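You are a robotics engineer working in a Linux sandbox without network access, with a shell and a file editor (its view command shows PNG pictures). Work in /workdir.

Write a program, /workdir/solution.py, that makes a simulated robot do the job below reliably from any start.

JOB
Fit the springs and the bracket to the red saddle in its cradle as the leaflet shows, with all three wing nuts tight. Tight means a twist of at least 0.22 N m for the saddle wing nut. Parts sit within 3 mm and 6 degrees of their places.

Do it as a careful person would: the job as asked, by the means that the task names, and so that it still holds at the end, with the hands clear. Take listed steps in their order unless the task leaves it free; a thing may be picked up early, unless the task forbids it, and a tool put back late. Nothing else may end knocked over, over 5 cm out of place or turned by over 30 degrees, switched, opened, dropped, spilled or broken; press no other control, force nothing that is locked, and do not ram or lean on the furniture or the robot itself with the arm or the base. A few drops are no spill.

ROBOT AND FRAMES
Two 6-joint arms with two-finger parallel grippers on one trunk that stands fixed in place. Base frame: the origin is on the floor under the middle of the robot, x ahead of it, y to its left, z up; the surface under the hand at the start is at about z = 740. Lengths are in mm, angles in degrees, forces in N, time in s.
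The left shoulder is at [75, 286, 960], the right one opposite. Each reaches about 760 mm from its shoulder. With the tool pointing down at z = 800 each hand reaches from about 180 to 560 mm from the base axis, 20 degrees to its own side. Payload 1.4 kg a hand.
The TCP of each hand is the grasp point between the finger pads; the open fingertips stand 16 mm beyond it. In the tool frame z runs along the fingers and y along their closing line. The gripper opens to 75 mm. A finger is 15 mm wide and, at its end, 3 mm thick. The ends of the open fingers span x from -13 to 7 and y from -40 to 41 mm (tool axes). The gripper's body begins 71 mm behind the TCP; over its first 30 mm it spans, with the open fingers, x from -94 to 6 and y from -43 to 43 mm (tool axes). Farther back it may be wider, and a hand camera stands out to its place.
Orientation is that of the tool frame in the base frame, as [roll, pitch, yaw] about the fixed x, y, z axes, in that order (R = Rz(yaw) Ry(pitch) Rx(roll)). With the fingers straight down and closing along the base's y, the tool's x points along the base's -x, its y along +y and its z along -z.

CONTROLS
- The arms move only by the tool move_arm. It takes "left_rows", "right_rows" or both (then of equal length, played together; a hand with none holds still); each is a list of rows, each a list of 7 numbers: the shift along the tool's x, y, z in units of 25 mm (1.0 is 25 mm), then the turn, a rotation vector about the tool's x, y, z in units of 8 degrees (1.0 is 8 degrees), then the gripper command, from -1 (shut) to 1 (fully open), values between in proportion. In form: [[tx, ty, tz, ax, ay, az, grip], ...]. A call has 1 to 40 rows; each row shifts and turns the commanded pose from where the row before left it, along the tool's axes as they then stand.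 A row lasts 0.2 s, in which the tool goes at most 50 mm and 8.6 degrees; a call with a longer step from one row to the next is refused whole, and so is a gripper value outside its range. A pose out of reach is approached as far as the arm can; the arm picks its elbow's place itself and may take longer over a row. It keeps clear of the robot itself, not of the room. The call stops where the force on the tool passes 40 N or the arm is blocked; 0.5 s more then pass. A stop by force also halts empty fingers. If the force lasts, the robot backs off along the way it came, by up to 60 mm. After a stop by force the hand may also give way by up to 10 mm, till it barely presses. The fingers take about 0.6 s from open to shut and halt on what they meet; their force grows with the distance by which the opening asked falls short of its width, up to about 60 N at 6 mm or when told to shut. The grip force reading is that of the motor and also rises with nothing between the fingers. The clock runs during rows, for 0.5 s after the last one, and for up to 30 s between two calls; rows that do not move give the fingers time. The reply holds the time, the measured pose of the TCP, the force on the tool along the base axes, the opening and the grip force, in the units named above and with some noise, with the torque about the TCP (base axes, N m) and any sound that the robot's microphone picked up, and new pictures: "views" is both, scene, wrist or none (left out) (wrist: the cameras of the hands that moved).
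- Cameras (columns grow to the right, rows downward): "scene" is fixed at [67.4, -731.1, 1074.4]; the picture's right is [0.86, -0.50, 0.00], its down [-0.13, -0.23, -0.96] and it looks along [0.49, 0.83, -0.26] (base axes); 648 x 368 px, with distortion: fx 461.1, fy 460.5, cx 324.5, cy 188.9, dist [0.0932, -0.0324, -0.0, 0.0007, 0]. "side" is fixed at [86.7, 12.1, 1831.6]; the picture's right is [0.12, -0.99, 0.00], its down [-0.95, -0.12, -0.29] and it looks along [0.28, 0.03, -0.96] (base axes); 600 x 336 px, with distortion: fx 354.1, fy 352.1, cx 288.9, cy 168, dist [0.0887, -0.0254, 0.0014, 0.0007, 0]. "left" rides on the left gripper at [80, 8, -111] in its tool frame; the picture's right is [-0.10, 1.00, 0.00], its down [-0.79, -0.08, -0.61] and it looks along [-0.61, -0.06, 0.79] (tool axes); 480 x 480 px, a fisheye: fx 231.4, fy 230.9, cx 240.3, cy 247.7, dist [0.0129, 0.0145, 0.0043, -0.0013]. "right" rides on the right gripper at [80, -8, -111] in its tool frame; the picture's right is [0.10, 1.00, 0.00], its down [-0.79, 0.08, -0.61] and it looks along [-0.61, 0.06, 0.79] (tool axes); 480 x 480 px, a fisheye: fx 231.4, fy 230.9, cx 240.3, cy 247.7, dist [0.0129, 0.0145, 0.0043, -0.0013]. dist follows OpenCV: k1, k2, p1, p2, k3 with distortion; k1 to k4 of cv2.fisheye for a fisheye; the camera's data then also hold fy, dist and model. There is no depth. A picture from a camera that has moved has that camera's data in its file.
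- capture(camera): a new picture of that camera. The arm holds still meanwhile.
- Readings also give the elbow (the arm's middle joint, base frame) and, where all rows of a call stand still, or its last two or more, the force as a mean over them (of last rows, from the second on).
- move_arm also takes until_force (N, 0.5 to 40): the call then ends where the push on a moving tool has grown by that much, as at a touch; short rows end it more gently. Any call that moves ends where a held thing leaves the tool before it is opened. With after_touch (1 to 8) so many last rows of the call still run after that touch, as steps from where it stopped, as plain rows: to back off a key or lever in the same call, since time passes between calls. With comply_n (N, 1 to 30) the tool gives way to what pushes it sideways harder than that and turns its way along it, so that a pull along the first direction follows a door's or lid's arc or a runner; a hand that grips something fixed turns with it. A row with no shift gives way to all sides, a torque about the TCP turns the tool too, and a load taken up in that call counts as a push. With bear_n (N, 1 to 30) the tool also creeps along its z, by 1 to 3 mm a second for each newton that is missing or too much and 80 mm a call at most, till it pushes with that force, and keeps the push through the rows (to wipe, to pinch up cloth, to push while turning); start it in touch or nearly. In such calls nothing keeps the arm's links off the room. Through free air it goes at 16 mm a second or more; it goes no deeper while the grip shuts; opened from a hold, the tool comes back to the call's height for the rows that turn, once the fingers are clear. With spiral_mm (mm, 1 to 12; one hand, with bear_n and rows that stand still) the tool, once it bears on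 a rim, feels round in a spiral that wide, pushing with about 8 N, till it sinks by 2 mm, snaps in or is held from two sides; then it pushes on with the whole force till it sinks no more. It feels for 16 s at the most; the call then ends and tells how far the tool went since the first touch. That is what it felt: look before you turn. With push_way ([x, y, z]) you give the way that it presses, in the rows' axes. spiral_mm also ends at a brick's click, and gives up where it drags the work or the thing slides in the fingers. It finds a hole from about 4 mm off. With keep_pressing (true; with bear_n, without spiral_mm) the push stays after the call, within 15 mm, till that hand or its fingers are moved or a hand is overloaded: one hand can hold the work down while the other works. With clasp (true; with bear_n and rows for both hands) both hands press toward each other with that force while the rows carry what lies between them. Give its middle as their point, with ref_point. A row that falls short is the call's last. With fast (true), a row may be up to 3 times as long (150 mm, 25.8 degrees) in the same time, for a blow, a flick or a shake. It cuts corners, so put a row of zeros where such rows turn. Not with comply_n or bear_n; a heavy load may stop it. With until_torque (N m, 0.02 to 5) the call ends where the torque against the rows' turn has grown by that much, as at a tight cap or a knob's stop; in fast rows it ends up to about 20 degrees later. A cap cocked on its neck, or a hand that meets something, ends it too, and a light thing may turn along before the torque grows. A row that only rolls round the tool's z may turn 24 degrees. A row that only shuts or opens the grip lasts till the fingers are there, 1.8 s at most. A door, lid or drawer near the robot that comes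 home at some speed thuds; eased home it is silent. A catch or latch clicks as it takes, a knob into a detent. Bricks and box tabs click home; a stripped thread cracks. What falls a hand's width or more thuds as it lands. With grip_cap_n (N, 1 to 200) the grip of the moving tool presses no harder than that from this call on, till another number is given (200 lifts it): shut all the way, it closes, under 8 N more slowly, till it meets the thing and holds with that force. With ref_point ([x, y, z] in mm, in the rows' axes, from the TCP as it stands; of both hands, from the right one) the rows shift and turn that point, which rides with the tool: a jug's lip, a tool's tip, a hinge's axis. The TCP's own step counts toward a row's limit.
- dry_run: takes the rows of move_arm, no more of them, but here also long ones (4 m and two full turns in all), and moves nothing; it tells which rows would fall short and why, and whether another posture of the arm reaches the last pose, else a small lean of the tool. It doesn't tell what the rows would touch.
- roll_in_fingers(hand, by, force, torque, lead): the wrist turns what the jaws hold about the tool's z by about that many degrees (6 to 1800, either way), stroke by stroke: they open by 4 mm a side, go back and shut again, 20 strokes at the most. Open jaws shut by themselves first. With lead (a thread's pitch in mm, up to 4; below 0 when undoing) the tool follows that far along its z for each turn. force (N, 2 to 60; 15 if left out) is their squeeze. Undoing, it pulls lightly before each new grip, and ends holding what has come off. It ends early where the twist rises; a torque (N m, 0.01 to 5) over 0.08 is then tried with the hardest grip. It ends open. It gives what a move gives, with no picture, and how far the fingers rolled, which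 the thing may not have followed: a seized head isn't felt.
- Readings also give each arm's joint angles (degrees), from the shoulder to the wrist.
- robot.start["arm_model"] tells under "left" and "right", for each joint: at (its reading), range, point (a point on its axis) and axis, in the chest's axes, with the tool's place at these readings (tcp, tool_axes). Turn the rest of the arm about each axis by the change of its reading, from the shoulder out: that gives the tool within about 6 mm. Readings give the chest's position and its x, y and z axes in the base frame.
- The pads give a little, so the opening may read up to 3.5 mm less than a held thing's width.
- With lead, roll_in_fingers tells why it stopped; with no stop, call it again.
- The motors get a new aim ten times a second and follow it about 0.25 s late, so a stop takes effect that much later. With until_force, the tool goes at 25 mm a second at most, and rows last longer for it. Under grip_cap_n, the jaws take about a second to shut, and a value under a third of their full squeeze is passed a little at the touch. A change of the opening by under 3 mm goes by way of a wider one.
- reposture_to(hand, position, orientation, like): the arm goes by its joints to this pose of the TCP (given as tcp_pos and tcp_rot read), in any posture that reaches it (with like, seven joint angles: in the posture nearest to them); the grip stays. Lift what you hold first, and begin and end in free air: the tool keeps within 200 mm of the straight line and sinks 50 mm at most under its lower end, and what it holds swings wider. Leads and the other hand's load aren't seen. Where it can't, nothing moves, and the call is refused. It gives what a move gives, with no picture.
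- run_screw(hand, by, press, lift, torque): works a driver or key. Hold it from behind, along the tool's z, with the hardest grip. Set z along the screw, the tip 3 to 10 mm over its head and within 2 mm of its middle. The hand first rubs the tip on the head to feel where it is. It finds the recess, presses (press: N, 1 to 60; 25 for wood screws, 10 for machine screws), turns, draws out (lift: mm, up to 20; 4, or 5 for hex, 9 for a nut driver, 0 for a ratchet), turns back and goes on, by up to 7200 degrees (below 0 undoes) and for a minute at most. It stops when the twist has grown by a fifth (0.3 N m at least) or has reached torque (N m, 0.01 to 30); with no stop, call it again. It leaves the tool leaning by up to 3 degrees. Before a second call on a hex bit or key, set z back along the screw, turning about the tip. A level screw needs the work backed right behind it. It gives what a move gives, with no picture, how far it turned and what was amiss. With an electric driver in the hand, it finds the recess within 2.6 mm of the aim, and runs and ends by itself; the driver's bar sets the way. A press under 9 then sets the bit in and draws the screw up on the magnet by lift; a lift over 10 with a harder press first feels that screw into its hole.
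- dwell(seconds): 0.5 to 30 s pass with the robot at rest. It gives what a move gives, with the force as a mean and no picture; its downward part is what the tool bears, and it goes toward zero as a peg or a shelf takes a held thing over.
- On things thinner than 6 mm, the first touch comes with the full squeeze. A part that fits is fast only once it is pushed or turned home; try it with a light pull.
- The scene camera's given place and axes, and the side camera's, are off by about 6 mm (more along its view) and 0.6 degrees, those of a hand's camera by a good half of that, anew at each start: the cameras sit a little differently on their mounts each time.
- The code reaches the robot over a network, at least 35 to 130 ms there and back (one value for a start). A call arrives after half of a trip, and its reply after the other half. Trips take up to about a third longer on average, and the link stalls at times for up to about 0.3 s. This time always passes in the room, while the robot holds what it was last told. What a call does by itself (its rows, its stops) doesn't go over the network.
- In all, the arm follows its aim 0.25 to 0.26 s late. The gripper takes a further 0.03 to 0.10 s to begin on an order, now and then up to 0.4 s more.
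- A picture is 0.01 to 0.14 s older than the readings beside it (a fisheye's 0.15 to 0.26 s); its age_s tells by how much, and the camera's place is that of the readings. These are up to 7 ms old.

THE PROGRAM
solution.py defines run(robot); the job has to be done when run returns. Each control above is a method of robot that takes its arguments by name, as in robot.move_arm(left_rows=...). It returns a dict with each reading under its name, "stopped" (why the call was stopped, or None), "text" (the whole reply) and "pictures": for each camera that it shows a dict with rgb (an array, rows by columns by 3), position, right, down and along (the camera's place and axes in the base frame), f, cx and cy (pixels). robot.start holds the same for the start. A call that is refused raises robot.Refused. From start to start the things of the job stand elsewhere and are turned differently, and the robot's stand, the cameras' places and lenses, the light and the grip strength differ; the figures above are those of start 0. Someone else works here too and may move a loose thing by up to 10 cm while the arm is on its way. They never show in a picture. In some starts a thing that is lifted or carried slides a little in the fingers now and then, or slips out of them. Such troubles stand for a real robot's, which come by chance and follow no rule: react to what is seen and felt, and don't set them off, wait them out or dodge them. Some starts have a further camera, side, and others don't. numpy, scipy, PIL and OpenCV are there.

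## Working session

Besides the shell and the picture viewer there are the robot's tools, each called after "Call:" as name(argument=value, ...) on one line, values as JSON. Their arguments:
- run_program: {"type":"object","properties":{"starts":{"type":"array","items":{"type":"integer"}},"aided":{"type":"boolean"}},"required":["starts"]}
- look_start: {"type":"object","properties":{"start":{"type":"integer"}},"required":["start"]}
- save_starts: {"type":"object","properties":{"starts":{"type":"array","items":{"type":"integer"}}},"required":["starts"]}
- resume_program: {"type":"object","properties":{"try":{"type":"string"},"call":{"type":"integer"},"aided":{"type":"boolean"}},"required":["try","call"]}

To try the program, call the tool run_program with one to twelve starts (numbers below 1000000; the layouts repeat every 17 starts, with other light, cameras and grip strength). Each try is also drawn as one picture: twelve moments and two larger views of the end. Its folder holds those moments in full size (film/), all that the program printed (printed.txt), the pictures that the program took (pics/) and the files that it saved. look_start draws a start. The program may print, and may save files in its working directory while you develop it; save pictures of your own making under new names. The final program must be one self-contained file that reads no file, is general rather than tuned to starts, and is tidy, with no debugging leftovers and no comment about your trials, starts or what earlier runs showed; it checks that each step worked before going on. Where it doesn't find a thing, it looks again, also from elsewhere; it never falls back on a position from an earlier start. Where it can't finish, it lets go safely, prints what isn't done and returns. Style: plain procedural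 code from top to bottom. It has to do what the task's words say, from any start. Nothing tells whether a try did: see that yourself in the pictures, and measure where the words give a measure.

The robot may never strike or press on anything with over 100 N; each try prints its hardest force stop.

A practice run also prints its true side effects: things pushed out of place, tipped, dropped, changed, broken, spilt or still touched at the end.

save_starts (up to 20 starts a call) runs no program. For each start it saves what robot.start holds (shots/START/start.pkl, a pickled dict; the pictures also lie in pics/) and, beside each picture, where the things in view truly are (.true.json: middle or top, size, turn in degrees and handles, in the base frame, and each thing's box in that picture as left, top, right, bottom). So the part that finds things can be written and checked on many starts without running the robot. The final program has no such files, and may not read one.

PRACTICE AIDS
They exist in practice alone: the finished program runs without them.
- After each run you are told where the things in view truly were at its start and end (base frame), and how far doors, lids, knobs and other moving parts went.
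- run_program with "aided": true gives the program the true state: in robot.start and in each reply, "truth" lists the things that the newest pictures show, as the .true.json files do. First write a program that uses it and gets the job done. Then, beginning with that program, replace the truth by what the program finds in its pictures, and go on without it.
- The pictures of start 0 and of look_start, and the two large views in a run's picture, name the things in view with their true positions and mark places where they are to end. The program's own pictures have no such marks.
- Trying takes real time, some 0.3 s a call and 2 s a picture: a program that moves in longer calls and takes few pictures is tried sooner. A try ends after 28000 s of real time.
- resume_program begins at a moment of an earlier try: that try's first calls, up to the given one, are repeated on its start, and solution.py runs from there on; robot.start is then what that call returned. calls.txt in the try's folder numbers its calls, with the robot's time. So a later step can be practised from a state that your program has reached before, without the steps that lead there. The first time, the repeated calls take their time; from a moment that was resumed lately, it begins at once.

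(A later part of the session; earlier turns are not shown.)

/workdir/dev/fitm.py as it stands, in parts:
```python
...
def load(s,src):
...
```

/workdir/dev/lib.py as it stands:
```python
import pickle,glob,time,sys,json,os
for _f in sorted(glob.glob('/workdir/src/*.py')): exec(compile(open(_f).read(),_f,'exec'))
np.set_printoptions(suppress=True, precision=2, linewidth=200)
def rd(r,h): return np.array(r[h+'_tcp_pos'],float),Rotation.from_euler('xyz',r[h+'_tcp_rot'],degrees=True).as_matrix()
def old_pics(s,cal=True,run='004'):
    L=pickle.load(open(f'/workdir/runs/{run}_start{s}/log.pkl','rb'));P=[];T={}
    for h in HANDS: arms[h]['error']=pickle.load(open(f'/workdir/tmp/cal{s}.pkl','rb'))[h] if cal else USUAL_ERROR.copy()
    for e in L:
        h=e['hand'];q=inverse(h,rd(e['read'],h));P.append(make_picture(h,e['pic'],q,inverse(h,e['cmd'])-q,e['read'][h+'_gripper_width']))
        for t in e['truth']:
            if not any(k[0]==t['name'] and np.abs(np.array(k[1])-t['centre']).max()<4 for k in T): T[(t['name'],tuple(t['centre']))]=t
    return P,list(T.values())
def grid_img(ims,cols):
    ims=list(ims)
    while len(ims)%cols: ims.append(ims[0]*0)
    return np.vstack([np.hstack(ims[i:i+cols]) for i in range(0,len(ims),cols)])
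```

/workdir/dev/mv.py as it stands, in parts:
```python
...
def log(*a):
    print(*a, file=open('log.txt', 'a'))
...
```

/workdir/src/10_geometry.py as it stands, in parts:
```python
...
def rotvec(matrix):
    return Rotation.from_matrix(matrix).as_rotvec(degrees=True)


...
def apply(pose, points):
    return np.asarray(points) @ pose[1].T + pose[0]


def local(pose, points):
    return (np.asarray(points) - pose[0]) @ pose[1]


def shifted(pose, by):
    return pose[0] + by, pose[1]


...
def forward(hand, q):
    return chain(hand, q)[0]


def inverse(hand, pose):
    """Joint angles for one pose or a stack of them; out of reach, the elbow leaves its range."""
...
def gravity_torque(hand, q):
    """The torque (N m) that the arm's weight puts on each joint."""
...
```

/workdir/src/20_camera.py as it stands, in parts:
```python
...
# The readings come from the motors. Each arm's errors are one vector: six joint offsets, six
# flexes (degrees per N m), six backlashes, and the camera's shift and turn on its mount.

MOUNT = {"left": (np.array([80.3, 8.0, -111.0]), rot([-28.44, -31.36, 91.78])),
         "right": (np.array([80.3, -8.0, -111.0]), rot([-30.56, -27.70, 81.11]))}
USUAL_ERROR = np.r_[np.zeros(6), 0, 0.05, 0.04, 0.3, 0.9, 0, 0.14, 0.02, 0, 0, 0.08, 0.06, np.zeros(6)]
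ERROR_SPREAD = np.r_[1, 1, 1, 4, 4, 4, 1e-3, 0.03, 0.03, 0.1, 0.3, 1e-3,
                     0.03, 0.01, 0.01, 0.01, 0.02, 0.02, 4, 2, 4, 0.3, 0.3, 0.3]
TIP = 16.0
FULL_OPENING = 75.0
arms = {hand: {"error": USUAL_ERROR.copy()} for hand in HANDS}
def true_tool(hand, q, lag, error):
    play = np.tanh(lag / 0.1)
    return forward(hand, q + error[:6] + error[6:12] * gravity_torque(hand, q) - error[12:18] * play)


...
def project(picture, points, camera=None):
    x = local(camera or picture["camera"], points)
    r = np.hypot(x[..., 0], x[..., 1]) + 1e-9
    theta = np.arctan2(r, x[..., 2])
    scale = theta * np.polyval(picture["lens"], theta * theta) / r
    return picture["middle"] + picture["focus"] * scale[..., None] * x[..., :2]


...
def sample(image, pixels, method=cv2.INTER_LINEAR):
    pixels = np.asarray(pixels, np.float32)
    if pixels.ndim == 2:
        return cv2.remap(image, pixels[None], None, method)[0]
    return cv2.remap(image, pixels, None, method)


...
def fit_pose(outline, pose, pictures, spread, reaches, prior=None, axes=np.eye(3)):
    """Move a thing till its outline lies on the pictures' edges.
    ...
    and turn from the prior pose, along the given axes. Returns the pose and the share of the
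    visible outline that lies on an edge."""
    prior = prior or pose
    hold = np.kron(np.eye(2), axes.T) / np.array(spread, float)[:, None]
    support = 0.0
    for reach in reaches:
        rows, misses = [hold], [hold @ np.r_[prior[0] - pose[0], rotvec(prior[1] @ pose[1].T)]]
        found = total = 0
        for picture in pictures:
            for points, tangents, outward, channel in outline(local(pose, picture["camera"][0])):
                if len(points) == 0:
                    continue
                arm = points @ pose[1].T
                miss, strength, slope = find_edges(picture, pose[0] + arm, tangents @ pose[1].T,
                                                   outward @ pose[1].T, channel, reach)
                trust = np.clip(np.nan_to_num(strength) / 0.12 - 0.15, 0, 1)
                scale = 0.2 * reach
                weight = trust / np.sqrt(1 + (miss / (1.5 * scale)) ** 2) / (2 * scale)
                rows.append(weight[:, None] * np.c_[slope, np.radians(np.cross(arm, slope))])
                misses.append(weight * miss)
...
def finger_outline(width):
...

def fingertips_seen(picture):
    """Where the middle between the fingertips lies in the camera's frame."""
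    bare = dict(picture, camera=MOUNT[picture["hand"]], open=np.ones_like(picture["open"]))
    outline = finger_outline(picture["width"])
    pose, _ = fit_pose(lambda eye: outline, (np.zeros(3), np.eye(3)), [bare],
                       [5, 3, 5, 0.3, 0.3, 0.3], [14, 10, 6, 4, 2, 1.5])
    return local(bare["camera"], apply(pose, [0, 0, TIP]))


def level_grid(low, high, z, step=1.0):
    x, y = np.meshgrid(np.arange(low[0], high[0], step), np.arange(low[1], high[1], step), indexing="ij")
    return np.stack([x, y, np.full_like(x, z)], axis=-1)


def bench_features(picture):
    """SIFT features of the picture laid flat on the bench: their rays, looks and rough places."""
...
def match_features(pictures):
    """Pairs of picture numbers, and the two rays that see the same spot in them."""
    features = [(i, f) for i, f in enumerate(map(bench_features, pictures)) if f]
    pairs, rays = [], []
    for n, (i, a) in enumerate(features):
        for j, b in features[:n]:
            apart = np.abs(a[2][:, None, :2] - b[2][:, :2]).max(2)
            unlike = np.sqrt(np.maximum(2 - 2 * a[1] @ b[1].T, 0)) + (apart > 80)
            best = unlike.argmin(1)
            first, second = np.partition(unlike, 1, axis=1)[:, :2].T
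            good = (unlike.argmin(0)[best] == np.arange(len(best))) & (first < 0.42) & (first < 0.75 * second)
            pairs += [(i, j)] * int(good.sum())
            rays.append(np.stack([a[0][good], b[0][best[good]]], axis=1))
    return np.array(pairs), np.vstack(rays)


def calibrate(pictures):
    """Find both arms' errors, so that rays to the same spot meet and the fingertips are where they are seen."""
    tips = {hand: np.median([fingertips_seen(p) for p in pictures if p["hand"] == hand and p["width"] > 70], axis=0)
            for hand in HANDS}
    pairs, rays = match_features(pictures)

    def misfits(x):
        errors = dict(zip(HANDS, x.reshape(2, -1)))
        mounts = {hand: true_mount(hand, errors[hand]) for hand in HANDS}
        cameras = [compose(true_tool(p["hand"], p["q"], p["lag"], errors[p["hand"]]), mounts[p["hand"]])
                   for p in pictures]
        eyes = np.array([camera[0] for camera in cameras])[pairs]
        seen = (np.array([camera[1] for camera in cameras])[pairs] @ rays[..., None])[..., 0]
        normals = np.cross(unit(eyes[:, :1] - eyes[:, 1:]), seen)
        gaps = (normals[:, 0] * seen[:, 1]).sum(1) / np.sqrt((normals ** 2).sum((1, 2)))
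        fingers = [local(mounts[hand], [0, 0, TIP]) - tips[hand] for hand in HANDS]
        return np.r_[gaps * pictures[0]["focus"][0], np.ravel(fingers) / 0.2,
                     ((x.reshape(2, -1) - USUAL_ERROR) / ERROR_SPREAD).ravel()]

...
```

View /workdir/tmp/a.png

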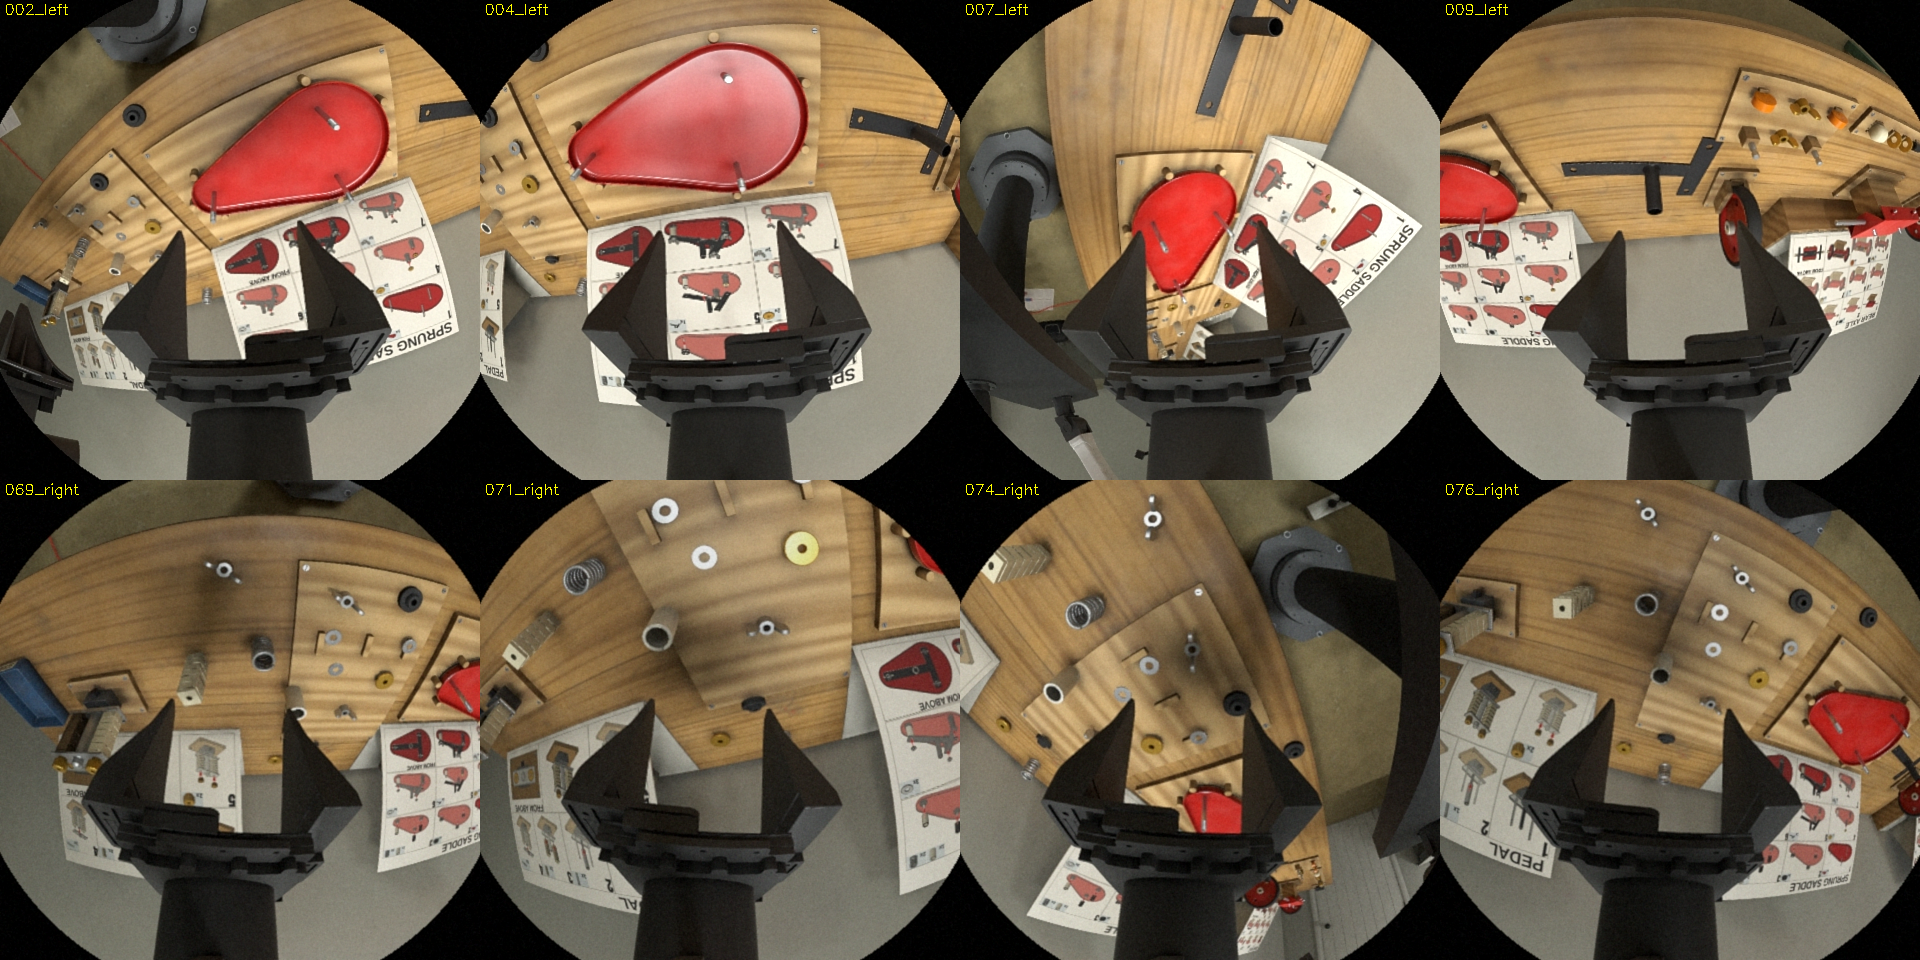

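```bash
cd /workdir && cat > dev/t_ortho.py <<'E'
exec(open('dev/lib.py').read())
def ortho(P,low,high,z,step=1.0,power=4):
    g=level_grid(low,high,z,step);acc=0;ws=1e-30
    for p in P:
        px=project(p,g);d=g-p['camera'][0];r=np.linalg.norm(d,axis=-1)
        w=sample(cv2.erode(p['open'],np.ones((9,9))),px,cv2.INTER_NEAREST)*((-d[...,2]/r)/(r/200))**power
        acc=acc+sample(p['rgb'],px,cv2.INTER_CUBIC)*w[...,None];ws=ws+w
    return np.ascontiguousarray(np.uint8(acc/ws[...,None])[...,::-1])
if __name__=='__main__':
    ims=[]
    for s in (17,18,19,20,22,24,25,26,27,29):
        c=pickle.load(open(f'tmp/cal{s}.pkl','rb'))
        for h in HANDS: print(s,h[0],c[h][[0,1,2,3,4,5,7,8,9,10,12,13,16,17,18,19,20,21,22,23]])
    for s in map(int,sys.argv[1:]):
        P,T=old_pics(s)
        for Q in (P[:27],P[27:]):
            im=ortho(Q,(200,-400),(750,550),752)
            for t in T: cv2.drawMarker(im,(int(t['centre'][1]+400),int(t['centre'][0]-200)),(0,255,0),0,8)
            ims.append(im)
    cv2.imwrite('tmp/a.png',grid_img(ims,2))
E
python dev/t_ortho.py 17 19
```

```text
17 l [-0.42 -0.29 -0.29 -2.72 -1.94  2.1   0.06  0.04  0.43  1.05  0.16  0.02  0.09  0.04  2.83  0.51  2.13 -0.21  0.15 -0.05]
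17 r [ 0.23 -0.43  0.11 -2.92  0.56  3.48  0.06  0.04  0.37  1.2   0.16  0.01  0.09  0.05  4.62  6.17 -1.96 -0.06  0.15 -0.3 ]
18 l [ 0.75 -0.58  0.45  1.5  -1.06 -5.36  0.06  0.04  0.36  0.9   0.1   0.02  0.09  0.06  3.28  0.81 -4.96  0.01 -0.4  -0.08]
18 r [ 0.95 -0.42 -0.02 -0.13  0.97  3.32  0.05  0.04  0.36  1.49  0.14  0.03  0.07  0.05 -2.26 -1.2  -1.35 -0.14 -0.26 -0.01]
19 l [-3.91 -0.57  0.32 -2.15 -2.34 -0.13  0.07  0.06  0.37  1.15  0.14  0.02  0.07  0.04  0.28  1.29  1.71  0.08 -0.24 -0.01]
19 r [-3.49  0.34  0.46  5.49 -0.94  1.03  0.04  0.07  0.51  1.34  0.18  0.03  0.09  0.04  1.56 -1.19 -0.8  -0.42  0.27 -0.06]
20 l [ 0.58  0.29  0.31  1.29 -1.05 -1.34  0.03  0.05  0.38  1.19  0.12  0.02  0.05  0.07 -1.11 -0.69  4.83 -0.44 -0.14 -0.13]
20 r [ 1.55  0.19 -0.01 -0.46  2.27  1.28  0.04  0.05  0.45  1.09  0.15  0.03  0.09  0.07  3.73 -1.78 -1.67 -0.1  -0.18 -0.06]
22 l [ 0.82  0.38 -0.49  2.34  0.97 -0.9   0.05  0.07  0.39  1.2   0.14  0.03  0.06  0.07  0.92  1.45 -1.49  0.16 -0.12 -0.14]
22 r [ 1.14 -0.13 -0.3   0.94  2.06  2.59  0.07  0.05  0.44  1.65  0.13  0.03  0.09  0.03 -1.13  2.54 -1.07 -0.27 -0.43 -0.26]
24 l [-1.39  0.37  0.33 -2.25  0.02  1.28  0.06  0.03  0.39  1.23  0.14  0.02  0.06  0.07  2.61  1.37 -1.55  0.18  0.33 -0.06]
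24 r [-1.24  0.67  0.57  0.98  0.47 -0.18  0.05  0.02  0.27  1.71  0.14  0.03  0.04  0.06  2.13  2.82  2.65 -0.11 -0.42 -0.24]
25 l [ 0.75 -0.06  0.31  1.29 -0.37 -1.03  0.05  0.08  0.42  1.16  0.16  0.03  0.08  0.07 -0.94  1.9   1.58  0.08 -0.14 -0.24]
25 r [ 0.94 -0.04  0.42 -0.83  0.77  1.75  0.05  0.06  0.41  1.37  0.17  0.03  0.09  0.07  0.76  0.06  5.05 -0.19 -0.13 -0.27]
26 l [ 1.31  0.16  0.07  0.31 -1.43 -1.76  0.07  0.05  0.47  1.35  0.09  0.03  0.07  0.06 -0.02  2.58  2.77 -0.29 -0.55 -0.22]
26 r [ 1.64  0.44 -0.37 -3.26  0.73  4.05  0.05  0.04  0.45  1.36  0.15  0.02  0.08  0.04 -0.17 -0.43  3.84 -0.2  -0.37 -0.07]
27 l [ 0.94  0.44  0.27  1.85 -0.35  3.76  0.05  0.06  0.47  1.48  0.09  0.01  0.11  0.05 -1.82  1.89  2.44  0.1  -0.21 -0.38]
27 r [ 0.66  0.77 -0.22 -0.57 -1.5  -1.75  0.03  0.03  0.43  1.91  0.15 -0.01  0.08  0.05  0.73 -2.83 -2.35 -0.49 -0.42 -0.02]
29 l [-0.12 -1.06  1.24  2.04 -1.02  0.08  0.09  0.05  0.44  1.06  0.16  0.02  0.08  0.07 -0.21  0.76  7.34  0.35 -0.21 -0.07]
29 r [ 0.1   0.66 -0.72  3.3   0.15  1.5   0.04  0.06  0.36  1.44  0.16  0.04  0.07  0.07  2.22  2.66  1.83  0.15 -0.05 -0.27]
```

View /workdir/tmp/a.png

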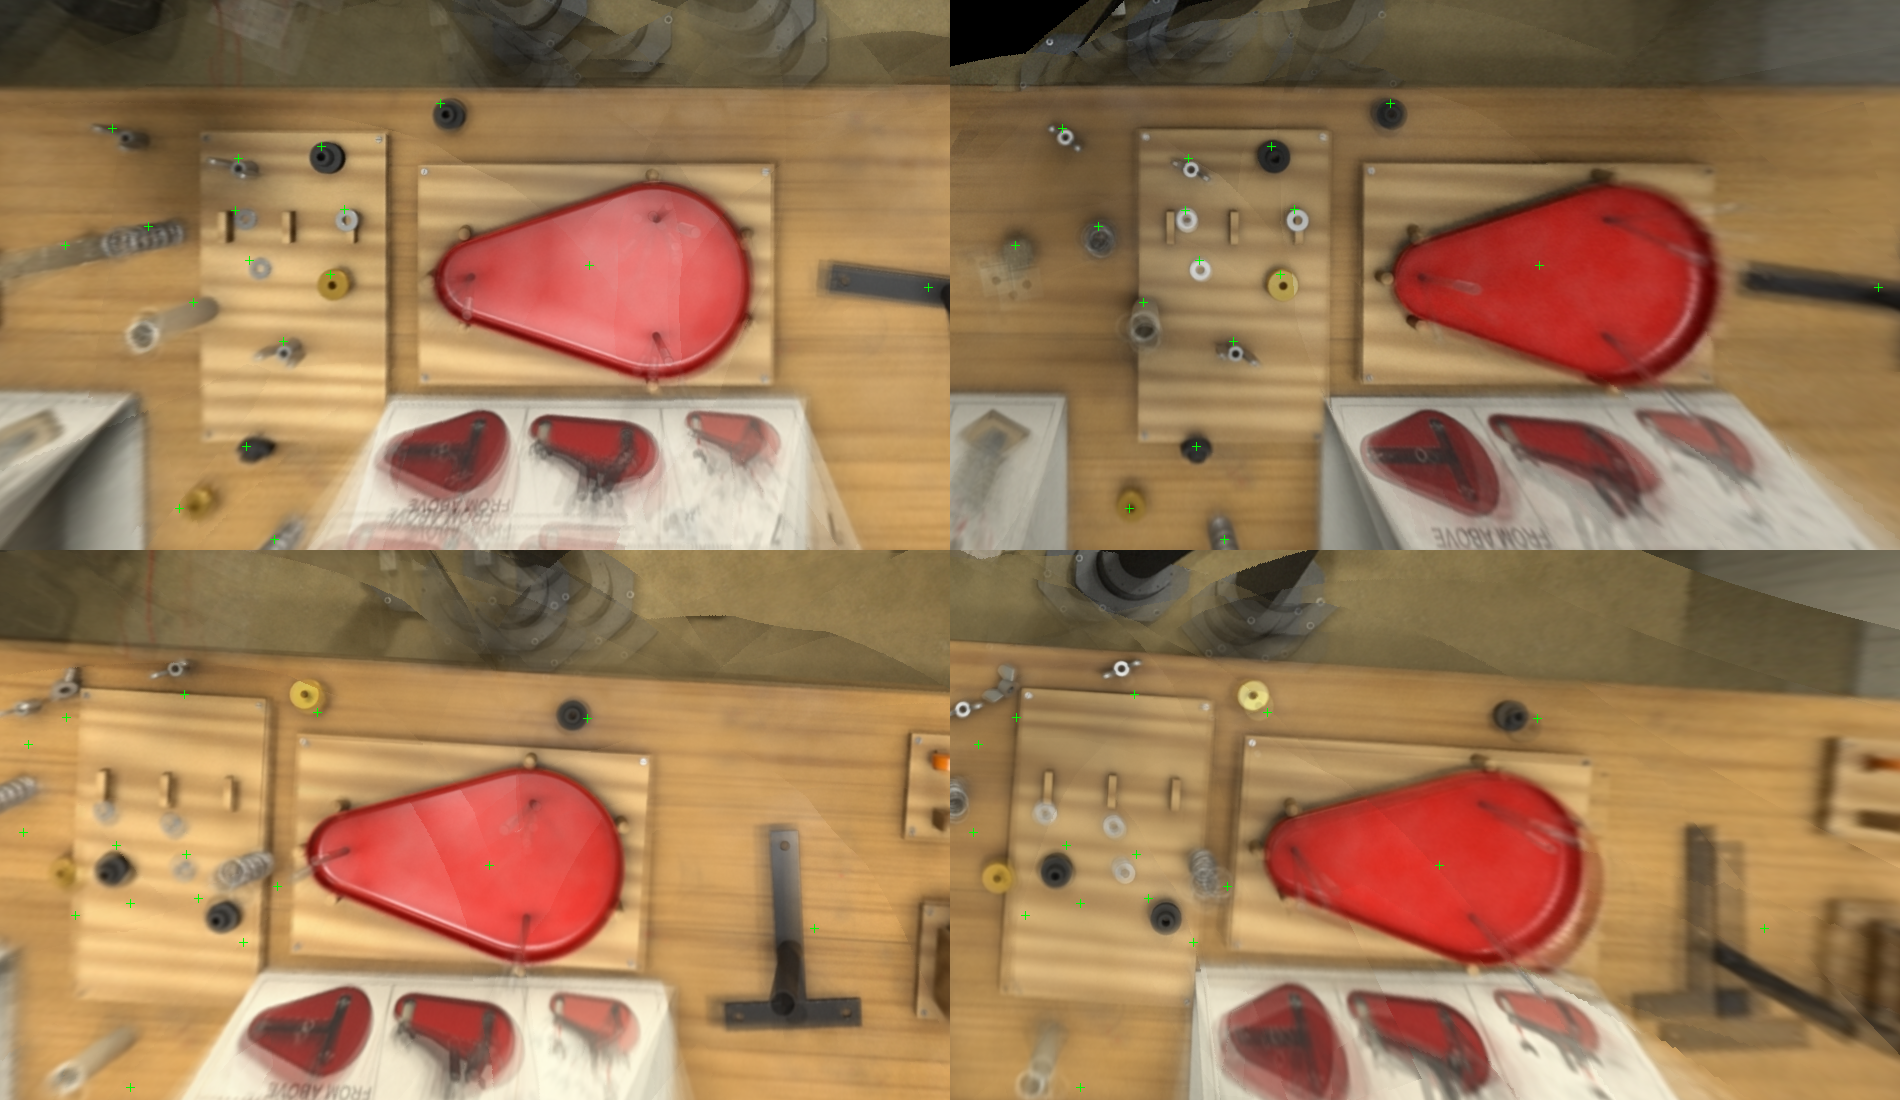

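```bash
cd /workdir && cat > tmp/b.py <<'E'
exec(open('dev/lib.py').read())
for s in range(0,6):
    st=pickle.load(open(f'shots/{s}/start.pkl','rb'))
    if s==0: print(st.keys()); print(st['arm_model'])
    for h in HANDS:
        j=np.array(st[h+'_joint angles']);q=inverse(h,rd(st,h))
        m=st['arm_model'][h]
        print(s,h,j,q,st['chest position'],st['chest axes'][0], m['joints'][0]['point'] if 'joints' in m else '')
for s in (17,19):
    L=pickle.load(open(f'/workdir/runs/004_start{s}/log.pkl','rb'))
    for e in L[3::20]:
        h=e['hand'];print(s,h,e['read'][h+'_joint angles'],inverse(h,rd(e['read'],h)),e['read']['chest position'],e['read']['chest axes'][0])
E
python tmp/b.py
```

```text
dict_keys(['stopped', 'text', 'clock', 'left_tcp_pos', 'left_tcp_rot', 'left_wrist_force', 'left_wrist_torque', 'left_gripper_width', 'left_grip_force', 'left_joint angles', 'left_elbow', 'right_tcp_pos', 'right_tcp_rot', 'right_wrist_force', 'right_wrist_torque', 'right_gripper_width', 'right_grip_force', 'right_joint angles', 'right_elbow', 'chest position', 'chest axes', 'pictures', 'arm_model'])
{'left': {'at': [43.07, 15.36, 0.0, 79.52, 84.9, 89.62, 42.82], 'range': [[-148.0, 173.0], [-88.0, 118.0], [0.0, 0.0], [2.0, 175.0], [-88.0, 88.0], [2.0, 178.0], [-118.0, 118.0]], 'point': [[60.0, 300.0, -40.9], [74.6, 286.3, 0.0], [74.6, 286.3, 0.0], [125.7, 238.6, 254.6], [307.7, 68.4, 293.5], [336.8, 41.2, 219.6], [307.9, 67.9, 184.2]], 'axis': [[0.0, 0.0, -1.0], [0.6829, 0.7305, 0.0], [0.0, 0.0, 0.0], [0.6829, 0.7305, 0.0], [0.6829, 0.7305, 0.0], [0.7305, -0.6829, 0.0037], [0.0018, 0.0073, 1.0]], 'slides': [False, False, False, False, False, False, False], 'tcp': [263.7, 67.2, 53.3], 'tool_axes': [[-1.0, 0.0044, 0.0017], [0.0043, 1.0, -0.0073], [-0.0018, -0.0073, -1.0]]},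 'right': {'at': [10.35, 5.93, 0.0, 89.97, 84.25, 89.54, 10.32], 'range': [[-148.0, 173.0], [-88.0, 118.0], [0.0, 0.0], [2.0, 175.0], [-88.0, 88.0], [2.0, 178.0], [-118.0, 118.0]], 'point': [[60.0, -300.0, -40.9], [79.7, -296.4, 0.0], [79.7, -296.4, 0.0], [106.5, -291.5, 262.6], [352.3, -246.6, 297.1], [391.0, -239.6, 223.0], [352.0, -246.4, 187.8]], 'axis': [[0.0, 0.0, 1.0], [-0.1796, 0.9837, 0.0], [0.0, 0.0, 0.0], [-0.1796, 0.9837, 0.0], [-0.1796, 0.9837, 0.0], [-0.9837, -0.1796, 0.0025], [-0.0039, 0.0075, -1.0]], 'slides': [False, False, False, False, False, False, False], 'tcp': [307.5, -245.4, 57.0], 'tool_axes': [[-1.0, -0.0005, 0.0039], [-0.0005, 1.0, 0.0075], [-0.0039, 0.0075, -1.0]]}}
0 left [43.1 15.4  0.  79.5 84.9 89.6 42.8] [-43.06  15.37  79.51  84.93   0.36 -42.76] [-0.1, 0.2, 960.0] [1.0, -0.0004, 0.0] 
0 right [10.3  5.9  0.  90.  84.2 89.5 10.3] [10.35  5.92 89.97 84.24 -0.43 10.35] [-0.1, 0.2, 960.0] [1.0, -0.0004, 0.0] 
1 left [47.8 24.2  0.  76.9 78.4 90.2 47.6] [-47.85  24.23  76.91  78.38  -0.23 -47.55] [0.2, 0.0, 960.0] [1.0, -0.0004, 0.0] 
1 right [14.5 10.9  0.  94.7 74.2 89.6 14.4] [14.45 10.93 94.72 74.25 -0.39 14.45] [0.2, 0.0, 960.0] [1.0, -0.0004, 0.0] 
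2 left [46.9 22.4  0.  79.5 77.8 90.3 46.6] [-46.93  22.37  79.55  77.73  -0.22 -46.63] [-0.1, -0.1, 960.0] [1.0, -0.0004, 0.0] 
2 right [ 2.1 10.   0.  95.8 73.6 89.5  2.2] [ 2.14  9.92 95.86 73.6  -0.48  2.24] [-0.1, -0.1, 960.0] [1.0, -0.0004, 0.0] 
3 left [42.8 14.   0.  90.8 74.8 90.2 42.7] [-42.81  14.    90.75  74.81  -0.27 -42.71] [-0.1, -0.1, 960.1] [1.0, -0.0004, 0.0] 
3 right [16.5 13.7  0.  91.4 74.9 89.6 16.4] [16.43 13.68 91.41 74.88 -0.41 16.43] [-0.1, -0.1, 960.1] [1.0, -0.0004, 0.0] 
4 left [41.9 12.6  0.  86.3 80.8 89.5 41.6] [-41.95  12.62  86.23  80.89   0.44 -41.56] [-0.1, 0.1, 960.0] [1.0, -0.0004, 0.0] 
4 right [15.8 12.8  0.  92.4 74.5 89.6 15.9] [15.81 12.8  92.41 74.48 -0.33 15.91] [-0.1, 0.1, 960.0] [1.0, -0.0004, 0.0] 
5 left [41.1 10.6  0.  90.4 78.7 89.7 40.9] [-41.19  10.59  90.4   78.75   0.3  -40.89] [-0.0, -0.0, 959.9] [1.0, -0.0004, 0.0] 
5 right [28.9 11.6  0.  93.8 74.4 89.5 28.8] [28.84 11.59 93.93 74.34 -0.49 28.74] [-0.0, -0.0, 959.9] [1.0, -0.0004, 0.0] 
17 left [-45.4, 8.1, 0.0, 116.3, 25.4, 71.9, -27.6] [ 45.38   8.1  116.3   25.42  18.02  27.58] [0.0, -0.1, 960.0] [1.0, 0.0, 0.0]
17 left [32.5, 42.0, 0.0, 52.0, 81.2, 87.8, -52.1] [-32.56  41.9   52.1   81.08   2.26  52.03] [0.0, -0.1, 960.0] [1.0, 0.0, 0.0]
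17 right [8.3, 18.2, 0.0, 103.9, 45.5, 81.4, -36.1] [  8.33  18.23 103.93  45.48  -8.59 -36.17] [0.0, -0.1, 960.0] [1.0, 0.0, 0.0]
19 left [37.8, 34.2, 0.0, 76.5, 63.9, 85.7, -74.8] [-37.77  34.25  76.49  63.88   4.26  74.83] [0.1, 0.1, 959.9] [1.0, 0.0, 0.0]
19 left [26.6, 27.5, 0.0, 80.9, 55.6, 72.9, -9.3] [-26.63  27.45  80.96  55.61  17.08   9.3 ] [0.1, 0.1, 959.9] [1.0, 0.0, 0.0]
19 right [31.1, 31.7, 0.0, 75.0, 59.6, 93.9, 36.3] [31.1  31.72 74.95 59.59  3.85 36.33] [0.1, 0.1, 959.9] [1.0, 0.0, 0.0]
```

```bash
cd /workdir && python - <<'E'
import re
s=open('src/20_camera.py').read()
s=s.replace("""# flexes (degrees per N m), six backlashes, and the camera's shift and turn on its mount.""","""# flexes (degrees per N m), six backlashes, the camera's shift and turn on its mount, and the
# shift of the whole arm.""")
s=s.replace("USUAL_ERROR = np.r_[np.zeros(6), 0, 0.05, 0.04, 0.3, 0.9, 0, 0.14, 0.02, 0, 0, 0.08, 0.06, np.zeros(6)]","USUAL_ERROR = np.r_[np.zeros(6), 0, 0.055, 0.045, 0.4, 1.3, 0, 0.14, 0.02, 0, 0, 0.08, 0.06, np.zeros(9)]")
s=s.replace("""ERROR_SPREAD = np.r_[1, 1, 1, 4, 4, 4, 1e-3, 0.03, 0.03, 0.1, 0.3, 1e-3,
                     0.03, 0.01, 0.01, 0.01, 0.02, 0.02, 4, 2, 4, 0.3, 0.3, 0.3]""","""ERROR_SPREAD = np.r_[0.5, 0.5, 0.5, 4, 4, 4, 1e-3, 0.015, 0.015, 0.06, 0.25, 1e-3,
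                     0.03, 0.01, 1e-3, 1e-3, 0.02, 0.02, 4, 2, 4, 0.3, 0.3, 0.3, 50, 50, 50]""")
s=s.replace("    return forward(hand, q + error[:6] + error[6:12] * gravity_torque(hand, q) - error[12:18] * play)","    bent = q + error[:6] + error[6:12] * gravity_torque(hand, q) - error[12:18] * play\n    return shifted(forward(hand, bent), error[24:])")
s=s.replace("""        return np.r_[gaps""","""        drift = [true_tool(hand, MIDDLE_POSTURE, 0, errors[hand])[0] - forward(hand, MIDDLE_POSTURE)[0] for hand in HANDS]
        return np.r_[gaps""").replace("np.ravel(fingers) / 0.2,","np.ravel(fingers) / 0.2, np.ravel(drift) / 5,")
s=s.replace("TIP = 16.0","MIDDLE_POSTURE = np.array([0.0, 25, 85, 70, 0, 0])\nTIP = 16.0")
s=s.replace("    features = [(i, f) for i, f in enumerate(map(bench_features, pictures)) if f]","    for picture in pictures:\n        if \"features\" not in picture:\n            picture[\"features\"] = bench_features(picture)\n    features = [(i, p[\"features\"]) for i, p in enumerate(pictures) if p[\"features\"]]")
open('src/20_camera.py','w').write(s)
E
cat > tmp/f.py <<'E'
exec(open('dev/lib.py').read())
ims=[]
for s in (17,18,19,20,22,24,25,26,27,29):
    P,T=old_pics(s,False)
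    for Q in (P[:11],P[27:38]):
        m=np.percentile([p['colour'] for p in Q],70,axis=0).astype(np.float32)
        p=dict(Q[3],colour=m,dark=-np.log(m[...,:2].mean(2)+0.3))
        bare = dict(p, camera=MOUNT[p["hand"]], open=np.ones_like(p["open"]))
        outline = finger_outline(p["width"])
        pose, sup = fit_pose(lambda eye: outline, (np.zeros(3), np.eye(3)), [bare],[5, 3, 5, 0.3, 0.3, 0.3], [18,14, 10, 6, 4, 2, 1.5])
        print(s,p['hand'],pose[0],rotvec(pose[1]),'%.2f'%sup,np.median([fingertips_seen(q) for q in Q],0)-fingertips_seen(p),np.std([fingertips_seen(q) for q in Q],0))
        im=cv2.resize(np.uint8(m[205:300,135:345,::-1]*255),None,fx=2.2,fy=2.2,interpolation=cv2.INTER_CUBIC)
        for o in outline:
            for x in project(bare,apply(pose,o[0])): cv2.circle(im,tuple(np.int32((x-[135,205]+.5)*2.2)),1,(0,255,0),-1)
        ims.append(im)
cv2.imwrite('tmp/a.png',grid_img(ims,4))
E
python tmp/f.py
```

```text
17 left [-2.85 -0.99 -2.61] [ 0.11 -0.02 -0.07] 0.93 [-0.01 -0.01  0.08] [0.04 0.09 0.12]
17 right [-4.79 -6.74  1.55] [-0.07 -0.    0.2 ] 0.93 [-0.01  0.01 -0.01] [0.05 0.12 0.19]
18 left [-2.25 -0.87  5.4 ] [ 0.08 -0.02 -0.  ] 0.95 [ 0.   -0.06  0.12] [0.04 0.13 0.14]
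18 right [3.01 0.91 1.52] [ 0.07  0.04 -0.07] 0.91 [0.03 0.01 0.01] [0.05 0.06 0.13]
19 left [ 0.28 -1.12 -1.48] [ 0.14 -0.01 -0.14] 0.91 [-0.01 -0.05  0.06] [0.04 0.13 0.19]
19 right [-1.75  0.26  0.2 ] [ 0.12 -0.06 -0.06] 0.91 [ 0.   -0.03  0.18] [0.02 0.09 0.14]
20 left [ 1.58 -0.26 -4.82] [ 0.29 -0.   -0.24] 0.90 [ 0.02 -0.02 -0.04] [0.42 0.41 1.76]
20 right [-3.12  1.58  1.5 ] [ 0.17 -0.05 -0.12] 0.92 [-0.01 -0.11  0.17] [0.06 0.13 0.22]
22 left [-0.52 -1.27  1.69] [ 0.05 -0.04 -0.  ] 0.91 [ 0.01  0.07 -0.08] [0.03 0.11 0.14]
22 right [ 2.02 -3.39  1.31] [ 0.06  0.02 -0.04] 0.94 [ 0.02 -0.06  0.03] [0.04 0.08 0.18]
24 left [-3.09 -1.07  0.94] [-0.   -0.02 -0.02] 0.94 [ 0.02 -0.02 -0.04] [0.03 0.05 0.07]
24 right [-0.92 -3.34 -2.22] [-0.02  0.05  0.11] 0.93 [-0.   -0.01  0.05] [0.04 0.04 0.07]
25 left [ 1.35 -2.   -1.39] [ 0.02 -0.02  0.  ] 0.91 [ 0.05 -0.02 -0.04] [0.06 0.14 0.19]
25 right [-0.58 -0.69 -4.94] [ 0.06  0.02 -0.02] 0.91 [ 0.03 -0.04  0.05] [0.03 0.1  0.12]
26 left [ 1.2  -3.47 -2.26] [0.09 0.01 0.  ] 0.91 [ 0.02 -0.1  -0.01] [0.04 0.16 0.2 ]
26 right [ 1.25 -0.03 -3.44] [ 0.01  0.04 -0.01] 0.94 [-0.    0.01 -0.  ] [0.03 0.08 0.1 ]
27 left [ 2.6  -1.99 -2.3 ] [-0.04 -0.02  0.14] 0.93 [-0.01  0.04 -0.01] [0.03 0.06 0.06]
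27 right [0.28 1.81 2.85] [ 0.15  0.02 -0.12] 0.93 [0.   0.04 0.04] [0.08 0.25 0.21]
29 left [ 0.86 -0.16 -7.25] [ 0.03 -0.07 -0.05] 0.90 [ 0.06 -0.04  0.04] [0.03 0.18 0.22]
29 right [-1.97 -2.64 -1.93] [ 0.02 -0.04  0.04] 0.90 [-0.01 -0.06  0.13] [0.04 0.14 0.12]
```

View /workdir/tmp/a.png

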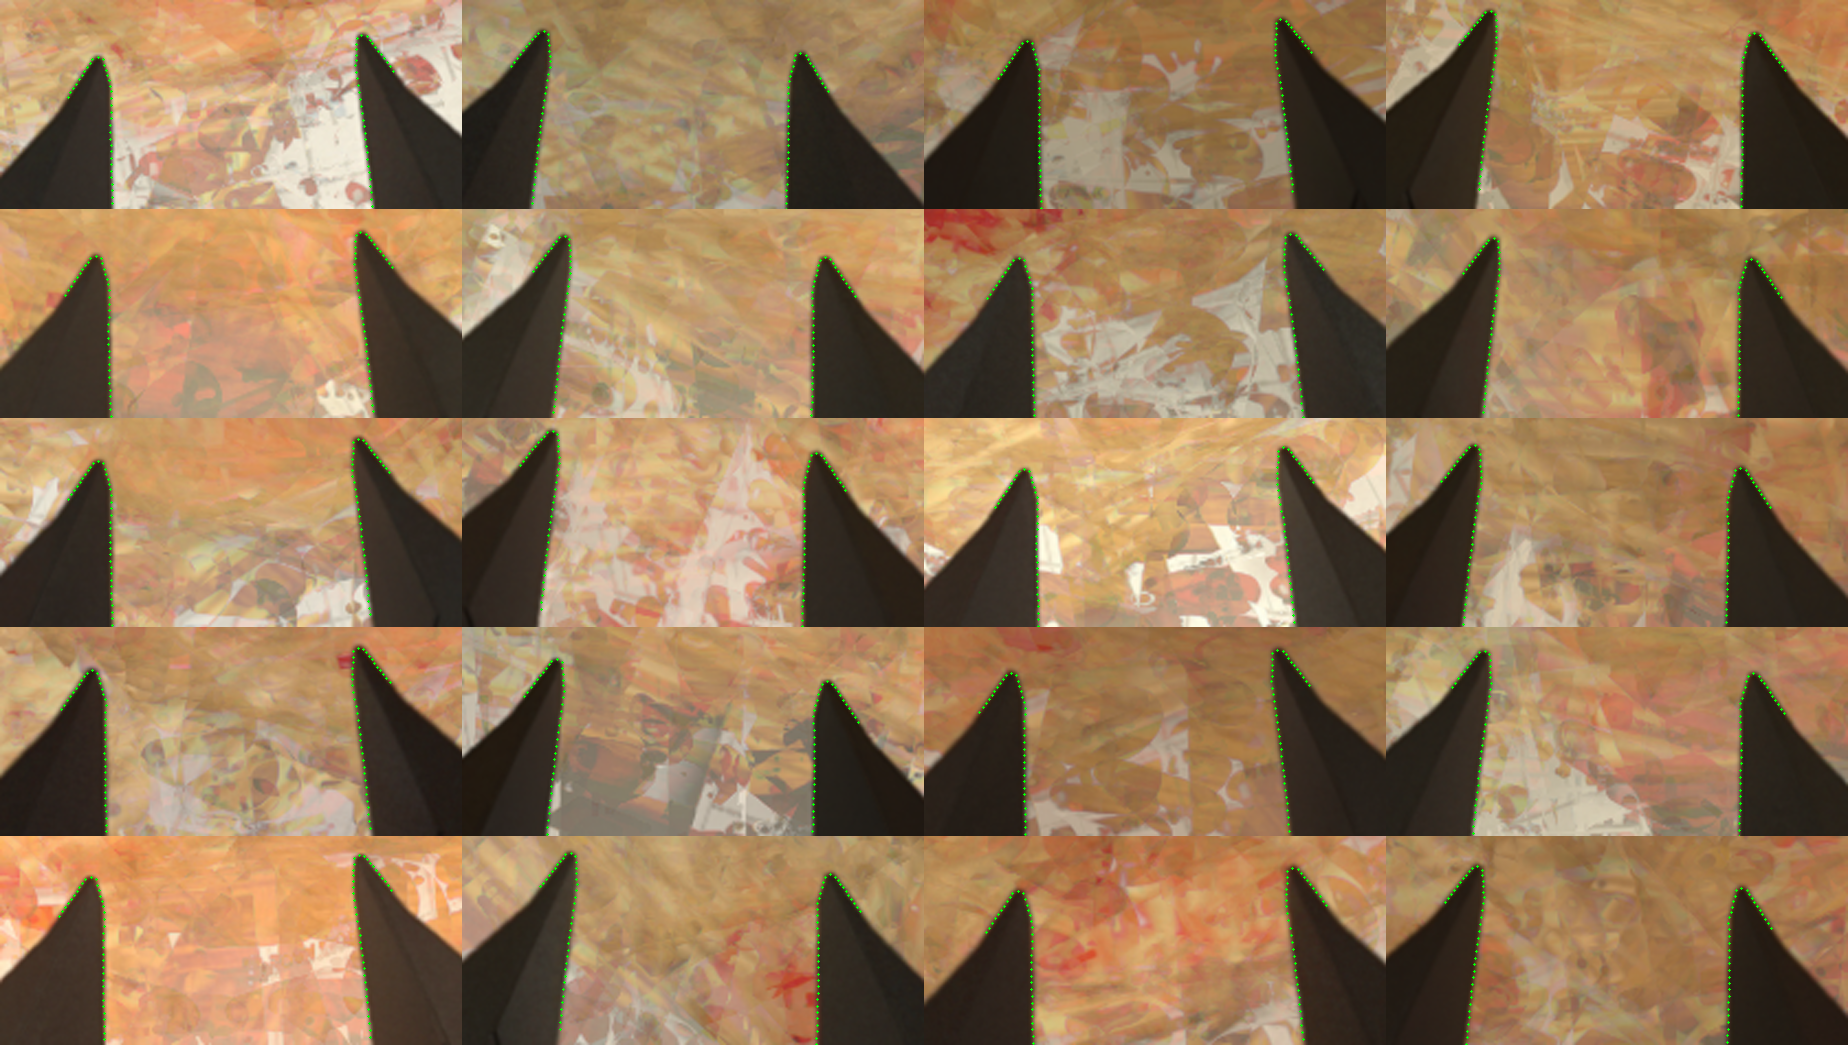

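```bash
cd /workdir && python - <<'E'
s=open('src/20_camera.py').read()
a=s.index('def fingertips_seen');b=s.index('def level_grid')
s=s[:a]+'''def fingertips_seen(pictures):
    """Where the middle between the open fingertips lies in the frame of their hand's camera."""
    bare = dict(pictures[0], camera=MOUNT[pictures[0]["hand"]], open=np.ones_like(pictures[0]["open"]),
                dark=np.float32(np.percentile([picture["dark"] for picture in pictures], 30, axis=0)))
    outline = finger_outline(FULL_OPENING)
    pose, _ = fit_pose(lambda eye: outline, (np.zeros(3), np.eye(3)), [bare],
                       [5, 3, 5, 0.3, 0.3, 0.3], [24, 18, 14, 10, 6, 4, 2, 1.5])
    return local(bare["camera"], apply(pose, [0, 0, TIP]))


'''+s[b:]
a=s.index('    tips = {hand');b=s.index('    pairs, rays = match_features(pictures)\n\n')
s=s[:a]+'    tips = {hand: fingertips_seen([p for p in pictures if p["hand"] == hand and p["width"] > 74]) for hand in HANDS}\n'+s[b:]
open('src/20_camera.py','w').write(s)
E
cat > dev/t_cal.py <<'E'
exec(open('dev/lib.py').read())
cv2.setNumThreads(1)
def cloud(P):
    pairs,rays=match_features(P)
    e=np.array([p['camera'][0] for p in P])[pairs];d=(np.array([p['camera'][1] for p in P])[pairs]@rays[...,None])[...,0]
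    A=np.eye(3)-d[...,None]*d[...,None,:];X=np.linalg.solve(A.sum(1),(A@e[...,None]).sum(1))[...,0]
    gap=np.linalg.norm((A[:,0]@(X-e[:,0])[...,None])[...,0],axis=1)
    ok=(gap<.5)&((d[:,0]*d[:,1]).sum(1)<np.cos(.3));hs=np.array([p['hand']=='left' for p in P])[pairs].sum(1)
    return X[ok],hs[ok]
for s in map(int,sys.argv[1:]):
    P,T=old_pics(s,False)
    t=time.time();ok=calibrate(P[:20]+P[27:47]);t=time.time()-t
    pickle.dump({h:arms[h]['error'] for h in HANDS},open(f'tmp/cal{s}.pkl','wb'))
    X,hs=cloud(P[:20]+P[27:47]);pickle.dump((X,hs),open(f'tmp/cloud{s}.pkl','wb'))
    print(s,ok,'%.1fs'%t,np.bincount(hs))
    for h in HANDS: print('  ',arms[h]['error'][[0,1,2,3,4,5,7,8,9,10,12,13,16,17,18,19,20,21,22,23,24,25,26]])
    for k in (0,2): print(np.histogram(X[hs==k,2],np.arange(728,766))[0])
E
export OMP_NUM_THREADS=1 OPENBLAS_NUM_THREADS=1; python dev/t_cal.py 17 18 > tmp/o1 & python dev/t_cal.py 19 20 >tmp/o2; wait; cat tmp/o1 tmp/o2; sed -i '/for s in (17,18/,+2d' dev/t_ortho.py; python dev/t_ortho.py 17 19
```

```text
17 True 68.8s [1736 1060 2362]
   [ -0.25   0.04  -0.4   -2.7   -1.96   2.13   0.05   0.04   0.41   1.26   0.15   0.02   0.1    0.06   2.75   0.55   2.23  -0.19   0.13  -0.09 -12.4   -5.6    3.5 ]
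   [  0.21  -0.08  -0.07  -2.8    0.5    3.43   0.06   0.04   0.39   1.19   0.15   0.01   0.09   0.06   4.88   6.16  -1.58  -0.08   0.04  -0.27 -10.61  -2.58   4.52]
[  3   4   4   7   6  15  20  36  37  48  45  18  30  29  38  60  73  94  99 124 113  97  86  57  46  40  36  39  43  42  27  16   9   9   7   6   7]
[  4   4   5   5   7  16  43  84 176 273 299 240 138  57  53  31  36  28  26  30  60  51  51  43  33  19  14  14  13   8   8   8   7   8  10  11  11]
18 True 33.1s [2382  140 1064]
   [-0.22 -0.41  0.12  1.66 -0.99 -5.3   0.06  0.05  0.45  1.56  0.08  0.02  0.09  0.06  3.15  0.93 -4.88  0.04 -0.38 -0.02  8.51  2.24  0.37]
   [ 0.25 -0.24 -0.32 -0.07  0.99  3.37  0.05  0.05  0.47  1.35  0.15  0.03  0.08  0.04 -2.5  -1.03 -1.16 -0.08 -0.23 -0.01 -0.95 -0.97  0.51]
[  2   8  11  36  62 100 167 136 119 109  90  62  46  31  41  59 101  94 117 133 114 125  99  59  47  28  23  20  17  14  23  13   6   6   6   5   7]
[ 1  3  4  5  4 15 46 49 84 83 83 49 30 32 26 27 20 24 33 31 25 28 30 19 11 12  9  8  4  7  8  5  9  7  8  4  8]
19 True 44.8s [1370  558 2109]
   [-0.24  0.39  0.09 -2.32 -2.34 -0.04  0.05  0.04  0.36  1.47  0.12  0.01  0.07  0.04  0.55  1.38  1.69  0.12 -0.3  -0.05 -9.87 -5.32  6.64]
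   [ 0.02  0.41  0.15  5.87 -0.96  0.8   0.05  0.04  0.47  1.79  0.19  0.03  0.06  0.04  1.67 -1.09 -0.78 -0.44  0.17  0.09 28.02 -3.39  0.14]
[24 32 24 19 12 21 20 33 42 39 42 46 43 69 92 93 93 91 84 59 59 43 41 23 24 15  8  8  6  7  7 10 10 10  2  5  5]
[ 21  22  43  58 114 165 212 250 202 169 137  65  53  40  35  30  44  27  56  46  27  23   9   9   7   8   5   7   5   5   5   1   2   3   4   6   6]
20 True 40.9s [1737  685 1193]
   [-0.39  0.03  0.22  1.58 -1.13 -1.5   0.05  0.05  0.44  1.27  0.13  0.03  0.06  0.07 -1.13 -0.74  4.92 -0.49 -0.21 -0.03  9.58 -0.23  2.74]
   [ 0.48  0.26  0.03 -0.39  2.3   1.16  0.04  0.05  0.45  1.42  0.15  0.02  0.08  0.06  3.65 -1.73 -1.53 -0.16 -0.23  0.09 -1.06  3.27  4.45]
[  0   0   2   7  18  43  45  45  44  44  22  23  25  40  47  85 114 127 118 132 100 113  86  69  59  46  50  39  17  18  10   5   2   4   2   6   2]
[ 5  4  7  5 15 12 31 45 59 68 61 71 40 41 24 30 16 18 24 33 57 53 74 64 41 27 17 14  8 14 11  8 12  4  5  6  9]
```

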